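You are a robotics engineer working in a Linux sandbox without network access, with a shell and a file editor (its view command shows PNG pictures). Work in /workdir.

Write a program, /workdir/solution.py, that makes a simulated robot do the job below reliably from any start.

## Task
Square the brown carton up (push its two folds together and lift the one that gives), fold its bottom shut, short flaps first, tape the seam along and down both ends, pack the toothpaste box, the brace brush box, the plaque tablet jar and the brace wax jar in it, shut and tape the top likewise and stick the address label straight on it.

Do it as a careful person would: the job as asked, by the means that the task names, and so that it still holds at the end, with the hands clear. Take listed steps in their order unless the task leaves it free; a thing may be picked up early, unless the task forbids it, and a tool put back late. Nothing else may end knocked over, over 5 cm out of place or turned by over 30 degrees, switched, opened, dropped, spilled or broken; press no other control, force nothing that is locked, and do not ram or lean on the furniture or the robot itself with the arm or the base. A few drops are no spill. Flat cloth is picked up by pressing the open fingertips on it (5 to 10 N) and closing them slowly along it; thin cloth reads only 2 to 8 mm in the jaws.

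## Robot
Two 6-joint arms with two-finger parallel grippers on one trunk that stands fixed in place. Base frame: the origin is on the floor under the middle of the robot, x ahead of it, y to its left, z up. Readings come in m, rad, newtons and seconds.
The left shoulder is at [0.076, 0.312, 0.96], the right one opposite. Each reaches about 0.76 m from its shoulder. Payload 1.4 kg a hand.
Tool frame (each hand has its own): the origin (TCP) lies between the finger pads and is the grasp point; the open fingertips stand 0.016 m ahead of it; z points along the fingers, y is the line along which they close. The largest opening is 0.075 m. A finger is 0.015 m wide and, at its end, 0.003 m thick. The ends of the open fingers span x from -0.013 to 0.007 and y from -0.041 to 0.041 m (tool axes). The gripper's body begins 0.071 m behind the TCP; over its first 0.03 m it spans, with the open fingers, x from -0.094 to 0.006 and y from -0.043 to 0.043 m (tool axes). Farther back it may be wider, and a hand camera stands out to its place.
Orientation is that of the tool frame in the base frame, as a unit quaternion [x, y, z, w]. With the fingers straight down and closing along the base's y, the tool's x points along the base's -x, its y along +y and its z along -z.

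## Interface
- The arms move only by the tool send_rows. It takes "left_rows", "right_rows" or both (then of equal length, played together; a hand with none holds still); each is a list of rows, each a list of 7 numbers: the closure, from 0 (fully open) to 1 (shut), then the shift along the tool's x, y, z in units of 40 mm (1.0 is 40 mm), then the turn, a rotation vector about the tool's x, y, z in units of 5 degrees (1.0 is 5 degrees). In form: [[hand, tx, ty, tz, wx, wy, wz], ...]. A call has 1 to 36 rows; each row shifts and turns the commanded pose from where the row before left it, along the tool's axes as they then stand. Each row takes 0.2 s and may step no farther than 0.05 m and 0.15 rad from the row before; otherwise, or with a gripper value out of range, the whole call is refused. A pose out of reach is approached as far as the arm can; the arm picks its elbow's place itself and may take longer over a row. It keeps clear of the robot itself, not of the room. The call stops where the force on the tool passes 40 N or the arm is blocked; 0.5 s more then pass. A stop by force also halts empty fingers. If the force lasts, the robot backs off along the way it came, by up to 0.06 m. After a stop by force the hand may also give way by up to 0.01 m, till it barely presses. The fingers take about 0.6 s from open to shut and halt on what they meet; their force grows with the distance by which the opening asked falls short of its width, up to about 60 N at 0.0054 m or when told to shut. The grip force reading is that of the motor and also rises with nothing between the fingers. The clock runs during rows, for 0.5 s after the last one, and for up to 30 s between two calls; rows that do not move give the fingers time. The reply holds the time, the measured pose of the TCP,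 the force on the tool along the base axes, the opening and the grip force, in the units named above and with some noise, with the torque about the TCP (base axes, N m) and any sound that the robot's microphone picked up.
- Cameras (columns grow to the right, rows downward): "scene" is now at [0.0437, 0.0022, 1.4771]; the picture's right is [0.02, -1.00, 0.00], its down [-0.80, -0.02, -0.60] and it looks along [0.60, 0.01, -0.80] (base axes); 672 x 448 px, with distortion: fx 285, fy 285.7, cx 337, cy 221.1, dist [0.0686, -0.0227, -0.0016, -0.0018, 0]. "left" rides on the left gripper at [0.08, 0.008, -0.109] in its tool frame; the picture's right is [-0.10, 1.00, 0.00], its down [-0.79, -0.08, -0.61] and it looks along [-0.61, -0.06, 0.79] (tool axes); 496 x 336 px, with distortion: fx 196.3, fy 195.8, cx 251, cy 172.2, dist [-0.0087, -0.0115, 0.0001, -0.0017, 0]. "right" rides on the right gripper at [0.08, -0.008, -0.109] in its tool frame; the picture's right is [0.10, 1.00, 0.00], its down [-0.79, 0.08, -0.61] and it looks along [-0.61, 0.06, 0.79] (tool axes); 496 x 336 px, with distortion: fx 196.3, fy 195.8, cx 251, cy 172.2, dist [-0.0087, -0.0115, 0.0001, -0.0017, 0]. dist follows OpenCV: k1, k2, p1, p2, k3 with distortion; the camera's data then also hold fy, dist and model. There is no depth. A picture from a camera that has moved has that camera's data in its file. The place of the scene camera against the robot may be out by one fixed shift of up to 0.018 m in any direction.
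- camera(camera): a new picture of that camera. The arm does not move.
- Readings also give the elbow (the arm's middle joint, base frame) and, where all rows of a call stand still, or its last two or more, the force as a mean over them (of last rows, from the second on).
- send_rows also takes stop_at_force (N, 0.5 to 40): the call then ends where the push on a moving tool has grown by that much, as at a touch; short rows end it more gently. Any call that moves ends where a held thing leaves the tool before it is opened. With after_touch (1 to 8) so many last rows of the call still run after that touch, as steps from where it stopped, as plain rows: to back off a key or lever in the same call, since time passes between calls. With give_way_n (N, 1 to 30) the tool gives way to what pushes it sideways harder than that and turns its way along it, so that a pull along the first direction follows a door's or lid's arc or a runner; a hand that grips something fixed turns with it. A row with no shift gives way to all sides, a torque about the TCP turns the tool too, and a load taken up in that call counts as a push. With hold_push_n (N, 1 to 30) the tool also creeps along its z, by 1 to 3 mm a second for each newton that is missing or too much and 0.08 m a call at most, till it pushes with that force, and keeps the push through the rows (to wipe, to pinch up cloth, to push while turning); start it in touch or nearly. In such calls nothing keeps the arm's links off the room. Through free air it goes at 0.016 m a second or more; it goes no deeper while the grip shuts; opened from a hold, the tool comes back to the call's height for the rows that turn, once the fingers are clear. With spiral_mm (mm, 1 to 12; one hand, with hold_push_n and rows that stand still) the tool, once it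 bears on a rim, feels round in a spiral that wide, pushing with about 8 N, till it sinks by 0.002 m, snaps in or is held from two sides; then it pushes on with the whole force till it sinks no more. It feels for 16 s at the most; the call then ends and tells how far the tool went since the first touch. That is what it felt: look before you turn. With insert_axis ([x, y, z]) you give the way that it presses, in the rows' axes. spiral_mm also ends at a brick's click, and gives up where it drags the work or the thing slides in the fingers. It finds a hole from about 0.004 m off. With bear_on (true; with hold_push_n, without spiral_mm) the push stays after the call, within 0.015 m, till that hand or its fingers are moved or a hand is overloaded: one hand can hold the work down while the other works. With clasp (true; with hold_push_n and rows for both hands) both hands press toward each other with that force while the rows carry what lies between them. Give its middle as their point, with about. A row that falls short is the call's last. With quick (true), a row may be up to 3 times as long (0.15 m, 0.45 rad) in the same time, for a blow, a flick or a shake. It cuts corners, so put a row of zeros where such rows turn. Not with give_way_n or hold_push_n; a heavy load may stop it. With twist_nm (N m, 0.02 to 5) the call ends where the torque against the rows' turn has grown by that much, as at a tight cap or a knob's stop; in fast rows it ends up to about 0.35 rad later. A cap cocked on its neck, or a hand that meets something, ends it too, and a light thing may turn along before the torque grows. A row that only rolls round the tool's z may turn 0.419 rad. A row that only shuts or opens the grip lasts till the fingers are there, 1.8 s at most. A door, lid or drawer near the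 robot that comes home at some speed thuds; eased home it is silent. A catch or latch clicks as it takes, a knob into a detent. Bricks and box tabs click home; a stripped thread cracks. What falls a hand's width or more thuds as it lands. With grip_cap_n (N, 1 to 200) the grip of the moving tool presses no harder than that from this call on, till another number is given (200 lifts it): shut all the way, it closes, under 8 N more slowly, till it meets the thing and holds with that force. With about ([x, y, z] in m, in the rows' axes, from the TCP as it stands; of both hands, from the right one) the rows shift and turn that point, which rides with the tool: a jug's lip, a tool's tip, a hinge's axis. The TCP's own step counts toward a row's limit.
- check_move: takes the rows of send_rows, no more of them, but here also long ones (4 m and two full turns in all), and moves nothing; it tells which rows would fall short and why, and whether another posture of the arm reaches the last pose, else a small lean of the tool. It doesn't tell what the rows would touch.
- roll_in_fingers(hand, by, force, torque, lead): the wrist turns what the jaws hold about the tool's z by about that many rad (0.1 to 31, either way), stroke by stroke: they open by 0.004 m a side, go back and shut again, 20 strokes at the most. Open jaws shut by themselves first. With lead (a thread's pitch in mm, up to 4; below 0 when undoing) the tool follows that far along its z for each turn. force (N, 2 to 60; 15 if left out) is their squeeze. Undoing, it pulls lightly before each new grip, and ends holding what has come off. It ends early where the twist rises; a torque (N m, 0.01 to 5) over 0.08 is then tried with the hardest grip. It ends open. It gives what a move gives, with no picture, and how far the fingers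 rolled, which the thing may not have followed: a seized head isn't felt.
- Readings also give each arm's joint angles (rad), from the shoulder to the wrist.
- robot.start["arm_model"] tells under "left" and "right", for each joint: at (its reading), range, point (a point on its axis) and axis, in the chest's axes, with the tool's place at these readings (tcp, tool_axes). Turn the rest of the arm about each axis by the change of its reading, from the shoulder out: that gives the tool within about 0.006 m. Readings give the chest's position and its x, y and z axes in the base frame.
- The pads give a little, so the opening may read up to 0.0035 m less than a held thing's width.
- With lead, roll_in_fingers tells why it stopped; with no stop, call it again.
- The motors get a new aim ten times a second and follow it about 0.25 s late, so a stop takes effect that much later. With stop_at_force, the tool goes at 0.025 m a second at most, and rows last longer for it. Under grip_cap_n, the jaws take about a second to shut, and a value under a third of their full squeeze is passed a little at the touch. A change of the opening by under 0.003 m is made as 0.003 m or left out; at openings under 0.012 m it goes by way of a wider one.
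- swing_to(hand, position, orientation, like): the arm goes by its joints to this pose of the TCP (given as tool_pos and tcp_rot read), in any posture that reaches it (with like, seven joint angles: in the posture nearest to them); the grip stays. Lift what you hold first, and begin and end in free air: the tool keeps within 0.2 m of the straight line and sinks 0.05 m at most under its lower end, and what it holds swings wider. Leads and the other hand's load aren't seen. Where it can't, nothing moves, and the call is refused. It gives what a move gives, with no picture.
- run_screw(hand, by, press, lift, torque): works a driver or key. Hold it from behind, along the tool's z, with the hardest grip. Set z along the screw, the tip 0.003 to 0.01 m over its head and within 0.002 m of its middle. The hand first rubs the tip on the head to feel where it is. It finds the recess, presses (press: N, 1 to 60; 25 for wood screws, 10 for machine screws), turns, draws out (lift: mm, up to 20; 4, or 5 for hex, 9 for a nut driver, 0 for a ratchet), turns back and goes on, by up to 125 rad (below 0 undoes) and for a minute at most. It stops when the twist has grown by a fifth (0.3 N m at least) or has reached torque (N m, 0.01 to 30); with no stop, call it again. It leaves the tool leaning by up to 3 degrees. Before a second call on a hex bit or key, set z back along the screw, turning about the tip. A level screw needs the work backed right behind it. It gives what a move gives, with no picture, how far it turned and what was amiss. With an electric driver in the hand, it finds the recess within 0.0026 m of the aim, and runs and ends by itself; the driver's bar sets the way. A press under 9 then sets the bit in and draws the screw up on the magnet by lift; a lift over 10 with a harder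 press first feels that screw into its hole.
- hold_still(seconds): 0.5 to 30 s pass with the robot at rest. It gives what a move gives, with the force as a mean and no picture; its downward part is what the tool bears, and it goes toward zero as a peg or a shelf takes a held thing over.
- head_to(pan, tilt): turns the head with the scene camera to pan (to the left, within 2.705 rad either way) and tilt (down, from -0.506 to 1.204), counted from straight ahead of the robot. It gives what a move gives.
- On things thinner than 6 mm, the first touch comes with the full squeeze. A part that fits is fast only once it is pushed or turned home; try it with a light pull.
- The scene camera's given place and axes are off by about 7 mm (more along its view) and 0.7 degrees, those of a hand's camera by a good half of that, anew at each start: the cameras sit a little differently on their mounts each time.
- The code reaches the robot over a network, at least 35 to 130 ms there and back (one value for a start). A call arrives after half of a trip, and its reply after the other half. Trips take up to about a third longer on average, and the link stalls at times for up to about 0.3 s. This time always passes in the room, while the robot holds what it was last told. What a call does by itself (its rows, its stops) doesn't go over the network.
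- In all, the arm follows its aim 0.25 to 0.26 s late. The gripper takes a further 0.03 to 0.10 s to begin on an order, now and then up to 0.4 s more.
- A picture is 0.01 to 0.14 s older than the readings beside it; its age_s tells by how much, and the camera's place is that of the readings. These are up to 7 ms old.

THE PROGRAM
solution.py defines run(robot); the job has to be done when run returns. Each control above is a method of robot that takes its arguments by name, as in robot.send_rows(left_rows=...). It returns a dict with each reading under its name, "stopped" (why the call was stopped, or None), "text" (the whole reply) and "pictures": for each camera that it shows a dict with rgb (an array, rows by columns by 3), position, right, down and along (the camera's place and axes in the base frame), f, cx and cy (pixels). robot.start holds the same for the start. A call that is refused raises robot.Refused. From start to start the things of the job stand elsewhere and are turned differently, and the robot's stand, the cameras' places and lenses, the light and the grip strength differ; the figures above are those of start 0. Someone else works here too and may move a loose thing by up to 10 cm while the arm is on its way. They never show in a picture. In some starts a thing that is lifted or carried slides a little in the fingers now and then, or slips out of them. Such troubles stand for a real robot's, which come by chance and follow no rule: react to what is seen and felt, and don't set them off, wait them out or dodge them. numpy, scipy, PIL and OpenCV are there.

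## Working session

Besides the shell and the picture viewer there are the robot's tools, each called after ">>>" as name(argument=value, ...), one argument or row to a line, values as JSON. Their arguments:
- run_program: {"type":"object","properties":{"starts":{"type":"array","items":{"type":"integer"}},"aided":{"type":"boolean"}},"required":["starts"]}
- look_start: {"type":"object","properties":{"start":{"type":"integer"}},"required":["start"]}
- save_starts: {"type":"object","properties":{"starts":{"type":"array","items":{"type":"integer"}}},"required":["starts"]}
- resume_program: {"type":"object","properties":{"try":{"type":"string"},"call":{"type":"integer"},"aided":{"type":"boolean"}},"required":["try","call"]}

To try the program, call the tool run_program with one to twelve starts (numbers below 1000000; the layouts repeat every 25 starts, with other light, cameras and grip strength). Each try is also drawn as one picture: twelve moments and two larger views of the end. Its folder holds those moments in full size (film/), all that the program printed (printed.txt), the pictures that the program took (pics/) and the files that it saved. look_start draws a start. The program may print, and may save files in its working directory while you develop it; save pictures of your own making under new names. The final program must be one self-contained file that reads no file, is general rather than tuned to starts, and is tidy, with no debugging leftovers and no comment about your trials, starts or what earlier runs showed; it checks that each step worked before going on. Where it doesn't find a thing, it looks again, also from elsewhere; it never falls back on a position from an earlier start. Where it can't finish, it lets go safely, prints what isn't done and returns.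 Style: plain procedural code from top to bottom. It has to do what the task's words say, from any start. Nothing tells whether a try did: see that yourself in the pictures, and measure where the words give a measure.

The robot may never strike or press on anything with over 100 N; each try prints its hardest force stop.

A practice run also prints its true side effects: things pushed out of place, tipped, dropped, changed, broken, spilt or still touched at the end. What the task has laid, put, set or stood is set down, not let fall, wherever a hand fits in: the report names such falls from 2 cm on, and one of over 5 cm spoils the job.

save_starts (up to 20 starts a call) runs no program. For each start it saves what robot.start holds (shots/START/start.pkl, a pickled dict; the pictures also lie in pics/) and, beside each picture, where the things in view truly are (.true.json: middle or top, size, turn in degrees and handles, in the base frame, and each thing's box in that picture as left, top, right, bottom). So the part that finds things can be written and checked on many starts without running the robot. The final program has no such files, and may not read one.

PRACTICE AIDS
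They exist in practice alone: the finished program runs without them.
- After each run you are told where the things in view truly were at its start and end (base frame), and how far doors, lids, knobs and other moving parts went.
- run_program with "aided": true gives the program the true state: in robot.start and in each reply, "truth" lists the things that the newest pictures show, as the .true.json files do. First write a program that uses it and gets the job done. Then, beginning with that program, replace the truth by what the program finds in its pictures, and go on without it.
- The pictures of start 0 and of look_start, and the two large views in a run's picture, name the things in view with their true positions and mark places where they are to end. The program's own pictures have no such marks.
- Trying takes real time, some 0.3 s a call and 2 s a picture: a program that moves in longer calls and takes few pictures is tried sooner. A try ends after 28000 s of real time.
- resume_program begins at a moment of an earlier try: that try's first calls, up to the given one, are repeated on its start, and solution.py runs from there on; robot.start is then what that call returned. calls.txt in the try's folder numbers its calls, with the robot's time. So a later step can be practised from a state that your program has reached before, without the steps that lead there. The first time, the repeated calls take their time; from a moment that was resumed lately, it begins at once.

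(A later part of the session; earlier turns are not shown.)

```bash
cd /workdir; cat dev/steps.py
```

```text
< truncated lines 81-101 >
...{s: c2 + rz(yaw2) @ P[s] for s in SIDES}
    swing(**{s: at(s, a[s] + V(0,0,0.12), R[s], g=1) for s in SIDES})
    go(**{s: at(s, a[s] + V(0,0,0.025), R[s]) for s in SIDES})
    go(**{s: [at(s, a[s] - V(0,0,0.003), R[s]), at(s, a[s], R[s], (0,0,-4))] for s in SIDES}, dp=0.005)
    goal = {s: tipat(s) + b[s] - a[s] for s in SIDES}
    for _ in range(3):
        go(**{s: at(s, b[s], R[s], (0,0,-4)) for s in SIDES}, dp=0.012)
        lag = {s: (goal[s] - tipat(s)) * V(1,1,0) for s in SIDES}; print("drag lag", [np.round(lag[s]*1000) for s in SIDES])
        if max(np.linalg.norm(v) for v in lag.values()) < 0.004: break
        b = {s: b[s] + lag[s] for s in SIDES}
    go(**{s: at(s, tipat(s), R[s], (0,0,-2)) for s in SIDES}, dp=0.012)
    go(**{s: at(s, tipat(s) + V(0,0,0.06), R[s]) for s in SIDES}, dp=0.02)
def square(c, yaw, x, hold=0):
    G = rz(yaw); W = lambda *v: c + G @ V(*v); loc = lambda s: G.T @ (tipat(s) - c)
    RL = G @ lean(-90, 28, -90); RR = G @ lean(90, 18, 90); w = 0.015; zc = 0.0032
    L = lambda F, N=18: at("left", W(x, 0.108, 0.002), RL, G @ V(0, -F, -N))
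    swing(left=at("left", W(x, 0.112, 0.07), RL, g=1), right=at("right", W(x, -0.262, 0.08), RR, g=1 - w/0.075))
    go(left=at("left", W(x, 0.11, 0.02), RL), right=at("right", W(x, -0.262, 0.02), RR), dp=0.02)
    go(left=at("left", W(x, 0.108, 0.002), RL, RL[:,2]*4), right=at("right", W(x, -0.262, zc - 0.002), RR, RR[:,2]*3), dp=0.005)
    go(left=L(0), dp=0.005); z = loc("right")[2]; print("table", loc("left"), loc("right"))
    go(right=at("right", W(x, -0.232, zc - 0.002), RR, G @ V(0,3,-3)), dp=0.005); y = loc("right")[1]
    def rep(tag): tr(f"{tag} {np.round(loc('left')*1000).astype(int)}{np.round(loc('right')*1000).astype(int)}")
    rep("contact"); y = loc("left")[1] - 0.34
    def arc(th, F, N=0, ln=18, H=0):
        a = np.radians(th); d = V(0, 0.14*(1-np.cos(a)), 0.14*np.sin(a) - 0.005); u = unit(V(0,0.34,0) - d)
        return at("right", W(*(V(x,y,z) + d)), G @ lean(90, ln, 90), G @ (u*F + V(0,H,-N)))
    go(left=L(4), right=arc(2, 7, 2), dp=0.005); rep("2"); y = loc("right")[1]
    go(left=L(5), right=arc(8, 7), dp=0.005)
    go(left=L(12), right=arc(10, 18), dp=0.01, dr=0.04); rep("10")
    go(right=arc(20, 17), dp=0.006, dr=0.04); rep("20")
    go(left=L(7), right=[arc(26, 14), arc(32, 11), arc(45, 8)], dp=0.01, dr=0.04); rep("45")
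    go(left=L(4, 14), right=[arc(58, 6, 0, 22), arc(70, 5, 0, 26), arc(80, 4.5, 0, 30), arc(90, 4.5, 0, 30), arc(95, 4, 3, 30)], dp=0.012, dr=0.04); rep("95")
    go(left=[at("left", W(x, 0.13, 0.04), RL), at("left", W(x, 0.25, 0.12), RL), at("left", W(x, 0.33, 0.2), G@lean(-90,10,-90))], dp=0.03)
    go(right=[arc(105, 0, 5, 30, 1)] + [arc(t, 0, 3, 30) for t in (115, 125, 133, 139)], dp=0.012); rep("139")
    def off(): go(right=[arc(t, 0, 1, 30) for t in (130, 120, 110, 100)] + [at("right", W(x, -0.075, 0.16), G @ lean(90, 30, 90)), at("right", W(x, -0.085, 0.19), G @ lean(90, 35, 90))], dp=0.015); tr("free")
    off()
def pinchR(al, bend=0):
    a = np.radians(al)
    return rot([0,1,0], bend) @ frame_zx(V(np.cos(a), -np.sin(a), 0), V(np.sin(a), np.cos(a), 0))
def walls(*keys):
    pic("scene")
    for t in S.last["truth"]:
        if t["name"].startswith("brown") and (not keys or any(k in t["name"] for k in keys)): print("  ", t["name"][13:], t.get("centre", t.get("top")), t.get("now"), t.get("yaw"), t.get("tilt"))
def stand_up(roof, yaw, b2, yaw2, al=35, bend=30, foot=0.1205):
    """roof: centre of the wall on top; b2: foot centre after"""
    G = rz(yaw); P = V(-0.095, 0.01, 0); p0 = roof + G @ P; R0 = G @ pinchR(al, bend)
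    swing(left=at("left", p0 + G @ V(-0.05, 0.02, 0.06), R0, g=0.25))
    go(left=[at("left", p0 + G @ V(-0.04, 0.015, -0.005), R0), at("left", p0 + V(0,0,-0.005), R0)], dp=0.015); tr("in")
    go(left=at("left", p0 + V(0.004,0,0.025), R0, g=1), dp=0.004, grip_cap_n=20); tr("pinched"); show("", "left")
    c0 = roof - V(0,0,0.0715)
    def pose(f, up=0.012, over=0):
        a = np.pi/2*f; B = rz(yaw + (yaw2-yaw)*f); c = c0 + (b2 - c0)*f; c[2] = TABLE + foot*np.sin(a) + 0.0735*np.cos(a) + up
        return at("left", c + B @ rot([0,1,0], 90*f) @ (P + V(0,0,0.0715)), B @ pinchR(al, max(bend, 90*f + over)))
    go(left=[pose(f) for f in (0.1,0.2,0.33,0.5)], dp=0.015, dr=0.1); tr("half")
    go(left=[pose(f, 0.02, 8) for f in (0.65,0.8,1)], dp=0.015, dr=0.1); tr("hang"); walls("wall")
    go(left=pose(1, -0.002), dp=0.005, dr=0.04); tr("down")
    p, R = S.cmd["left"]; go(left=(p, R, 0.3), wait=4); go(left=(p - R[:,2]*0.07, R), dp=0.02); tr("free")
def box_truth():
    pic("scene"); t = S.truth["brown carton inside"]; f = S.truth["brown carton"]
    yaw = f["yaw"] + 90
    if "brown carton left wall" in [x["name"] for x in S.last["truth"]]:
        c = V(*S.truth["brown carton left wall"]["centre"]) - rz(yaw) @ V(0, 0.1, 0)
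    else: c = V(*t["top"])
    c[2] = TABLE
    return c, yaw
def stroke_R(yaw, az, ln, sd, roll): return rz(yaw + az + 180) @ rot([1,0,0], sd) @ rot([0,1,0], -ln) @ DOWN @ rz(roll)
def flap_pt(c, yaw, az, half, zc, a, side=0, r=0.05, off=0.005):
    a = np.radians(a); out = rz(yaw + az) @ V(1,0,0); n = out*np.cos(a) + V(0,0,np.sin(a)); e = -out*np.sin(a) + V(0,0,np.cos(a))
    return V(c[0], c[1], zc) + out*half + rz(yaw + az) @ V(0, side, 0) + e*r + n*off, n
def break_pair(c, yaw, zc, half, cfg, first, F):
    """cfg: side -> (azimuth of the wall, R, offset along the hinge)"""
    def pose(s, a, r, F=0, off=0.005, up=0, H=0):
        az, R, sd = cfg[s]; p, n = flap_pt(c, yaw, az, half, zc, a, sd, r, off)
        return at(s, p + V(0,0,up), R, -n*F - rz(yaw + az) @ V(H,0,0), 1)
    def rep(tag):
        m = lambda s: np.round(rz(yaw + cfg[s][0]).T @ (tipat(s) - V(c[0], c[1], zc))*1000).astype(int)
        tr(f"{tag} {m('left')}{m('right')}")
    A = first; B = "left" if A == "right" else "right"; cs = lambda a: np.cos(np.radians(a))
    swing(**{A: pose(A, 0, 0.057, 0, 0.035, 0.05), B: pose(B, 0, 0.057, 0, 0.035, 0.05)})
    go(**{A: pose(A, 0, 0.057, 0, 0.025), B: pose(B, 0, 0.022, 0, 0.025)}, dp=0.02)
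    for a0 in (0, 35):
        way = [(0, 0), (12, F), (25, F), (45, 0.75*F), (65, 0.6*F)]
        go(**{A: [pose(A, a, 0.057, f) for a, f in way[:3]], B: [pose(B, a0, 0.022, H=f*cs(a)) for a, f in way[:3]]}, dp=0.005); rep("25")
        go(**{A: [pose(A, a, 0.057, f) for a, f in way[3:]], B: [pose(B, a0, 0.022, H=f*cs(a)) for a, f in way[3:]]}, dp=0.005); rep("65")
        if a0 == 0: go(**{A: [pose(A, 50, 0.055), pose(A, 35, 0.05, 0, 0.008), pose(A, 35, 0.022, 0, 0.012)], B: [pose(B, 0, 0.022), pose(B, 0, 0.03, 0, 0.015), pose(B, 0, 0.057, 0, 0.015)]}, dp=0.01); rep("swap")
        else: go(**{A: [pose(A, 55, 0.052, 2)], B: [pose(B, 35, 0.022, 0, 0.008), pose(B, 35, 0.052, 0, 0.01), pose(B, 55, 0.052, 2)]}, dp=0.008); rep("both")
        A, B = B, A
    return pose
def seam_R(yaw, sd=30, ln=0): return rz(yaw + 270) @ rot([1,0,0], -ln) @ rot([0,1,0], -sd) @ DOWN

def gun_now():
    t = gun_truth(); return V(*t["centre"]) + rz(t["yaw"]) @ V(0.0, 0.0, 0), t["yaw"]
def gun_state(c, yaw, zc, tag=""):
    p, Gf = gun_at(); B = rz(yaw); d = B.T @ (p - V(c[0], c[1], zc)); t = B[:, 1]
    b = np.degrees(np.arctan2(-Gf[:,0] @ t, -Gf[2,0])); F = B.T @ (force("right") + V(0,0,4))
    print(f"[{S.n}] {tag} vuz={np.round(d*1000).astype(int)} b={b:.0f} F={np.round(F,1)} w={S.last['right_gripper_width']:.4f}", S.last.get("sound") or "")
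def drag_top(c, yaw, c2, yaw2, z, F=2):
    P = {"left": V(0, 0.065, z), "right": V(0, -0.065, z)}; R = {"left": lean(-45, 35, -45), "right": lean(35, 35, 45)}
    spot = lambda s, f: V(*(c + (c2 - c)*f)[:2], 0) + rz(yaw + (yaw2 - yaw)*f) @ P[s]
    swing(**{s: at(s, spot(s, 0) + V(0,0,0.08), R[s], g=1) for s in SIDES})
    go(**{s: at(s, spot(s, 0) + V(0,0,0.02), R[s]) for s in SIDES})
    go(**{s: [at(s, spot(s, 0) - V(0,0,0.003), R[s]), at(s, spot(s, 0), R[s], (0,0,-F))] for s in SIDES}, dp=0.005); tr("on top")
    off = {s: tipat(s) - spot(s, 0) for s in SIDES}; lag = {s: V(0,0,0) for s in SIDES}
    for f in (0.25, 0.5, 0.75, 1, 1, 1):
        go(**{s: at(s, spot(s, f) + lag[s], R[s], (0,0,-F)) for s in SIDES}, dp=0.008)
        e = {s: (spot(s, f) + off[s] - tipat(s)) * V(1,1,0) for s in SIDES}; lag = {s: lag[s] + 0.8*e[s] for s in SIDES}
        tr(f"turn {f} {[np.round(1000*e[s][:2]).tolist() for s in SIDES]}")
        if f == 1 and max(np.linalg.norm(v) for v in e.values()) < 0.004: break
    go(**{s: at(s, tipat(s), R[s], (0,0,-1)) for s in SIDES}, dp=0.012)
    go(**{s: at(s, tipat(s) + V(0,0,0.05), R[s]) for s in SIDES}, dp=0.02); tr("left alone")
def flip(c, yaw, F=7, pv=-0.04, ph=0.078):
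    B = rz(yaw); sg = {"left": 1, "right": -1}; R = {s: lean(yaw - sg[s]*73, 65, -sg[s]*90) for s in SIDES}
    def pose(v, z, f=0, out=0): return {s: at(s, c + B @ V(v, sg[s]*(0.102 + out), z), R[s], B @ V(0, -sg[s]*f, -0.4*(f > 3)), 1) for s in SIDES}
    def way(L): return {s: [pose(*a)[s] for a in L] for s in SIDES}
    def rep(tag): tr(f"{tag} {[np.round(1000*B.T@(tipat(s)-c)).astype(int).tolist() for s in SIDES]}")
    swing(**pose(pv, 0.22, 0, 0.06)); go(**way([(pv, ph + 0.03, 0, 0.03), (pv, ph, 0, 0.025)]), dp=0.02)
    go(**way([(pv, ph, 0, -0.004), (pv, ph, F)]), dp=0.004); rep("clasp")
    for v, z in ((pv + 0.01, 0.11), (pv + 0.02, 0.135), (pv + 0.01, 0.16), (-0.065, 0.165)):
        go(**pose(v, z, F), dp=0.006); rep("up")
    r = np.hypot(0.07 - pv, 0.174 - ph); a1 = np.degrees(np.arctan2(0.07 - pv, 0.174 - ph))
    for a in (5, 20, 35, a1):
        go(**pose(-0.07 + r*np.sin(np.radians(a)), r*np.cos(np.radians(a)) - 0.003, F), dp=0.006); rep("over")
    go(**way([(-pv, 0.174 - ph, 0), (-pv, 0.174 - ph, 0, 0.03)]), dp=0.006); rep("free")
    go(**pose(-pv, 0.2, 0, 0.07))
def tumble(c, yaw, F=7, pv=-0.035, ph=0.11, ln=83, az=72):
    B = rz(yaw); sg = {"left": 1, "right": -1}; R = {s: lean(yaw - sg[s]*az, ln, -sg[s]*90) for s in SIDES}
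    def pose(v, z, f=0, out=0): return {s: at(s, c + B @ V(v, sg[s]*(0.102 + out), z), R[s], B @ V(0, -sg[s]*f, 0), 1) for s in SIDES}
    def way(L): return {s: [pose(*a)[s] for a in L] for s in SIDES}
    def rep(tag): tr(f"{tag} {[np.round(1000*B.T@(tipat(s)-c)).astype(int).tolist() for s in SIDES]}")
    swing(**pose(pv, 0.2, 0, 0.05)); go(**way([(pv, ph + 0.03, 0, 0.03), (pv, ph, 0, 0.025)]), dp=0.02)
    go(**way([(pv, ph, 0, -0.004), (pv, ph, F)]), dp=0.004); rep("clasp")
    r = np.hypot(0.07 - pv, ph); a0 = np.degrees(np.arctan2(0.07 - pv, ph))
    for v, z in ((pv + 0.01, ph + 0.02), (pv + 0.02, ph + 0.04), (pv + 0.02, r + 0.015), (pv, r + 0.02), (pv - 0.02, r + 0.02)):
        go(**pose(v, z, F), dp=0.006); rep("up")
    for v, z in ((pv - 0.01, 0.14), (pv, 0.07 - pv - 0.003)):
        go(**pose(v, z, F), dp=0.006); rep("down")
    go(**way([(pv, 0.07 - pv, 0), (pv, 0.07 - pv, 0, 0.03)]), dp=0.006); rep("free")
    go(**pose(pv, 0.2, 0, 0.07))
def pR(yaw, cam, lam, mu): return rz(yaw + cam + 180) @ rot([0,1,0], -lam) @ DOWN @ rot([1,0,0], mu)
def things(*keys):
    pic("scene")
    for t in S.last["truth"]:
        if any(k in t["name"] for k in keys): print("  ", t["name"], np.round(1000*V(*t.get("centre", t.get("top")))).astype(int), t.get("yaw"), t.get("tilt"))
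def pack(name, c, yaw, cam, v, u, z, lam, mu, w, h, pick_cam, pick_mu, shift=0, depth=0.014):
    t = S.truth[name]; p = V(*t["centre"]) + V(0, shift, 0); R = pR(0, pick_cam, lam, pick_mu); top = p[2] + h/2
    g = 1 - min(0.075, w + 0.025)/0.075; p[2] = top - depth
    ax = rz(60) @ V(1,0,0)
    best = lambda pt, R: max(((min(margin("left", *tip(pt, rot(ax, -a) @ R))[0], 12) - a*0.01, a) for a in range(0, 45, 5)))[1]
    lean_at = lambda pt, R: rot(ax, -best(pt, R)) @ R
    over = V(min(p[0], 0.5), p[1], TABLE + 0.2); over = at("left", over, lean_at(over, R))
    swing(left=[over, at("left", p - R[:,2]*0.03 + V(0,0,0.05), R, g=g)]); pic("left")
    go(left=[at("left", p - R[:,2]*0.03, R), at("left", p, R)], dp=0.015); pic("left")
    go(left=(None, None, 1), wait=6, grip_cap_n=15); show(name[:6], "left")
    go(left=at("left", p + V(0,0,0.06), R), dp=0.02); pic("left")
    R2 = pR(yaw, cam, lam, mu); q = c + rz(yaw) @ V(v, u, z - 0.016)
    hi = V(q[0], q[1], TABLE + 0.205)
    swing(left=[over, at("left", hi, lean_at(hi, R2))]); pic("left")
    way = [V(q[0], q[1], TABLE + zz) for zz in (0.16, 0.12, 0.09, 0.07)]
    go(left=[at("left", x, lean_at(x, R2)) for x in way], dp=0.015); pic("left"); show("in", "left")
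    if np.linalg.norm(meas("left")[0] - S.cmd["left"][0]) > 0.015: raise SystemExit("blocked")
    go(left=at("left", q, R2), dp=0.005); show("down", "left"); things(name)
    go(left=(None, None, 1 - (S.last["left_gripper_width"] + 0.01)/0.075), wait=3)
    go(left=[at("left", x, lean_at(x, R2)) for x in way[::-1] + [hi]], dp=0.02); things(name); carton_truth(); pic("left")
def short_flaps(c, yaw, zc):
    az = {"left": 90, "right": 270}
    break_pair(c, yaw, zc, 0.1, {s: (az[s], stroke_R(yaw, az[s], 50, 0, 0), 0) for s in SIDES}, "right", 6.5)
    def pose(s, a, F=0, off=0.005, up=0):
        ln = np.interp(a, [55, 90, 115, 135, 150], [50, 40, 35, 28, 21])
        p, n = flap_pt(c, yaw, az[s], 0.1, zc, a, 0, 0.048, off); return at(s, p + V(0,0,up), stroke_R(yaw, az[s], ln, 0, 0), -n*F, 1)
    U = rz(yaw + 90); m = lambda s: np.round(U.T @ (tipat(s) - V(c[0], c[1], zc))*1000).astype(int)
    go(**{s: [pose(s, a, 3) for a in (70, 85, 100, 120)] for s in SIDES}, dp=0.006); tr(f"120 {m('left')}{m('right')}")
    for a in (135, 145, 150):
        go(**{s: pose(s, a, 4.5) for s in SIDES}, dp=0.004); tr(f"{a} {m('left')}{m('right')}")
    go(**{s: [pose(s, x, 0) for x in (140, 120, 100, 80)] + [pose(s, 70, 0, 0.02, 0.08)] for s in SIDES}, dp=0.01); tr("free")
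def pinch_turn(c, yaw, zc, c2, yaw2, sv=-1, al=45, u=0.01):
    def pose(f, up=0, g=None):
        B = rz(yaw + (yaw2 - yaw)*f); b = c + (c2 - c)*f
        return at("left", V(b[0], b[1], zc + 0.042 + up) + B @ V(sv*0.0715, u, 0), B @ pinchR(al, 90), g=g)
    swing(left=pose(0, 0.07, 0.3)); pic("left"); go(left=pose(0), dp=0.015)
    go(left=(None, None, 1), wait=6, grip_cap_n=25); tr("pinched")
    go(left=[pose(f, 0.003) for f in (0.25, 0.5, 0.75, 1)], dp=0.012, dr=0.07); tr("turned"); pic("left")
    go(left=(None, None, 0.4), wait=3); go(left=pose(1, 0.07), dp=0.02); tr("free")
def long_flaps(c, yaw, zc):
    RL = seam_R(yaw); RR = stroke_R(yaw, 180, 50, 0, -90); cfg = {"left": (0, RL, 0.04), "right": (180, RR, -0.04)}
    pose = break_pair(c, yaw, zc, 0.07, cfg, "left", 9)
    go(**{s: [pose(s, 75, 0.05, 5), pose(s, 90, 0.045, 9, 0.0)] for s in SIDES}, dp=0.005); tr("both down")
    go(**{s: [pose(s, 70, 0.04, 0, 0.01), pose(s, 50, 0.04, 0, 0.02), pose(s, 50, 0.04, 0, 0.04, 0.04)] for s in SIDES}, dp=0.01)
def heard(r): return "".join(l for l in r["text"].split("\n") if "heard" in l)
```

```bash
cd /workdir; cat runs/071_start1/printed.txt | tail -40; ls runs/071_start1; cat start0/pics/000_scene.json | head -30
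```

```text
[118] broken [-2  0 -1] [-1 -1  0] BBF=-2 FBF=-2 LBF=28 LW=84 RBF=29 |[349   2 861] -74 90
[122] 120 [118, 118] [0 0 4] [0 0 2] BBF=-2 FBF=-2 LBF=116 LW=87 RBF=111 |[352  -2 861] -75 90
[124] 168 [173, 176] [ 2 -6  1] [-2  4  2] BBF=-2 FBF=-2 LBF=165 LW=86 RBF=167 |[350   3 861] -75 90
[127]   scene ['32/54', '29/52', '26/48', '30/52', '30/53'] 0.53
[127] MARK short [417  25] yaw 13.4 skew 92.4 [-4 95  1 87] err [-2  6  0] LBF=101 LW=87 |[349   5 861] -76 90
[129]   sight left 33/0.53/76 [-1  1 -2] [0.3 0.4 0.2] [ 0 -1]
[138]   scene ['52/79', '45/71', '51/78', '50/77', '52/79'] 0.60
[138] MARK turned [462   2] yaw 53.3 skew 92.3 [-4 92  3 90] err [-1  4  0] LW=87 |[418 -59 861] -37 90
[143] bend 2 8.0 17 [-55   3 237] [ 40   2 193] [ 0  6 -1] [-2 -4  2] BBF=4 FBF=24 LBF=93 LW=87 RBF=93 |[410 -65 862] -37 90
[145] bend 2 8.0 31 [-41   3 228] [ 40   2 194] [4 4 0] [-3 -3  3] BBF=4 FBF=38 LBF=93 LW=87 RBF=93 |[410 -65 861] -37 90
[147] bend 2 7.0 42 [-31   4 219] [ 41   2 194] [1 4 0] [-2 -3  4] BBF=4 FBF=49 LBF=93 LW=87 RBF=93 |[410 -65 861] -37 90
[149] bend 2 5.9 54 [-24   4 209] [ 42   2 194] [1 1 0] [ 0 -1  5] BBF=3 FBF=59 LBF=93 LW=87 RBF=93 |[410 -65 861] -37 90
[151] bend 2 5.2 66 [-19   4 199] [ 44   2 193] [1 0 0] [ 0 -1  4] BBF=2 FBF=68 LBF=93 LW=87 RBF=93 |[410 -65 861] -37 90
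[153] near down [-2  1  0] [1 1 7] BBF=2 FBF=90 FTF=4 LBF=93 LW=87 RBF=93 |[405 -70 861] -37 90
[156] cradle [-62  12 154] [-1  1 -1] [-3 -2 14] FBF=90 FTF=-3 LBF=93 LW=87 RBF=93 |[414 -61 861] -37 90
[159] bend 0 8.0 21 [ 33  -1 225] [-58  11 156] [4 5 2] [-6 -7 13] BBF=15 FBF=90 FTF=-2 LBF=93 LW=87 RBF=92 |[414 -61 861] -37 90
[161] bend 0 7.9 41 [ 17  -1 217] [-59  11 156] [5 4 4] [-6 -5 13] BBF=34 FBF=90 FTF=-2 LBF=93 LW=87 RBF=91 |[413 -61 861] -37 90
[163] bend 0 6.1 54 [  8  -1 208] [-60  11 154] [0 4 6] [-4 -4 14] BBF=49 FBF=90 FTF=-2 LBF=93 LW=87 RBF=91 |[413 -62 861] -37 90
[165] bend 0 5.2 67 [  2  -1 198] [-61  11 154] [0 3 5] [-1 -2 14] BBF=63 FBF=90 FTF=-2 LBF=93 LW=87 RBF=91 |[413 -61 861] -37 90
[167] far down 92 [-4 -1 10] [-2  0 11] BBF=90 BTF=7 FBF=90 FTF=-3 LBF=93 LW=87 RBF=91 |[414 -60 861] -37 90
[170]   scene ['39/64', '39/64', '32/57', '39/64', '36/61'] 0.60
[170] MARK long [457  -2] yaw 53.6 skew 91.8 [49 89 54 89] err [1 6 0] LW=87 |[411 -64 861] -37 90
[180] park [ 325 -415  740] 62
[188]   sight left 34/0.61/76 [ 1 -1 -1] [ 0.2  0.1 -0.1] [-1  1]
[191] straddle [-4 69 -3] [-1  0 16] [ 0  0 -4] BBF=90 FBF=90 LBF=92 LW=87 RBF=91 |[410 -66 861] -36 90
[193] press [  -2 -114  -53] heard: rip [ 0  0 17] [ 3 -4 -4] BBF=90 FBF=90 LBF=92 LW=87 RBF=91 |[410 -66 861] -36 90
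[195] up [ -3 -65  11] heard: ripheard: rip [ 0  0 15] [-1  1 -5] BBF=90 FBF=90 LBF=92 LW=87 RBF=91 |[410 -66 861] -36 90
[197] hop [ -2 -89  18] heard: ripheard: rip [-1  1 17] [ 2  0 -3] BBF=90 FBF=90 LBF=92 LW=87 RBF=91 |[410 -66 861] -36 90
[199] land [ -6 -88   7] heard: ripheard: ripheard: rip [ 0  0 16] [0 0 3] BBF=90 FBF=90 LBF=92 LW=87 RBF=91 |[410 -66 861] -36 90
[201] mid [ -5 -12   8] heard: ripheard: rip, rip, rip [-1 -1 17] [2 0 2] BBF=90 FBF=90 LBF=92 LW=87 RBF=91 |[410 -66 861] -36 90
[206] late [-6 79  9] : rip, rip, rip, ripheard: rip [-2  0  0] [0 0 0] BBF=90 FBF=90 LBF=92 LW=87 RBF=91 |[410 -66 861] -36 90
[209] hold [49 22 -3] [ 0  0 14] [0 0 1] BBF=90 FBF=90 LBF=92 LW=87 RBF=91 |[410 -66 861] -36 90
[211] edge [ -6 111   2] , rip, ripheard: ripheard: rip [ 0  1 14] [ 0  0 -3] BBF=90 FBF=90 LBF=92 LW=87 RBF=91 |[410 -66 861] -36 90
[213] down [-15  69   5] heard: ripheard: ripheard: rip [ 1 -1 14] [0 0 5] BBF=90 FBF=90 LBF=92 LW=87 RBF=91 |[410 -66 861] -36 90
[215] cut 42 [-5 62  6] heard: ripheard: ripheard: rip [-1  0 14] [1 0 4] BBF=90 FBF=90 LBF=92 LW=87 RBF=91 |[410 -66 861] -36 90
[217] cut 32 [ 9 65  8] heard: ripheard: ripheard: rip [-1  0 14] [ 0 -2  3] BBF=90 FBF=90 LBF=92 LW=87 RBF=91 |[410 -66 861] -36 90
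[219] cut 22 [30 73 10] heard: ripheard: ripheard: rip [ 0  1 14] [0 0 3] BBF=90 FBF=90 LBF=92 LW=87 RBF=91 |[410 -66 861] -36 90
[221] off [-47 134  17] heard: ripheard: ripheard: rip [ 0  0 13] [ -2  -3 -12] BBF=90 FBF=90 LBF=92 LW=87 RBF=91 |[410 -66 861] -36 90
[230]   scene ['-0/41', '-7/34', '-25/18', '-6/35', '-3/38'] 0.49
[230] MARK taped [457  -4] yaw 54.1 skew 91.4 [86 90 87 90] err [3 5 0] LW=87 |[410 -66 861] -36 90
calls.txt
film
film.png
pics
pics.pkl
printed.txt
snap.pkl
solution.py
{"position": [0.0437, 0.0022, 1.4771], "right": [0.024, -0.9997, 0.0], "down": [-0.7991, -0.0192, -0.6009], "along": [0.6007, 0.0144, -0.7993], "f": 285.0, "cx": 337.0, "cy": 221.1, "fy": 285.7, "dist": [0.0686, -0.0227, -0.0016, -0.0018, 0], "model": "radial", "age_s": 0.115}
```

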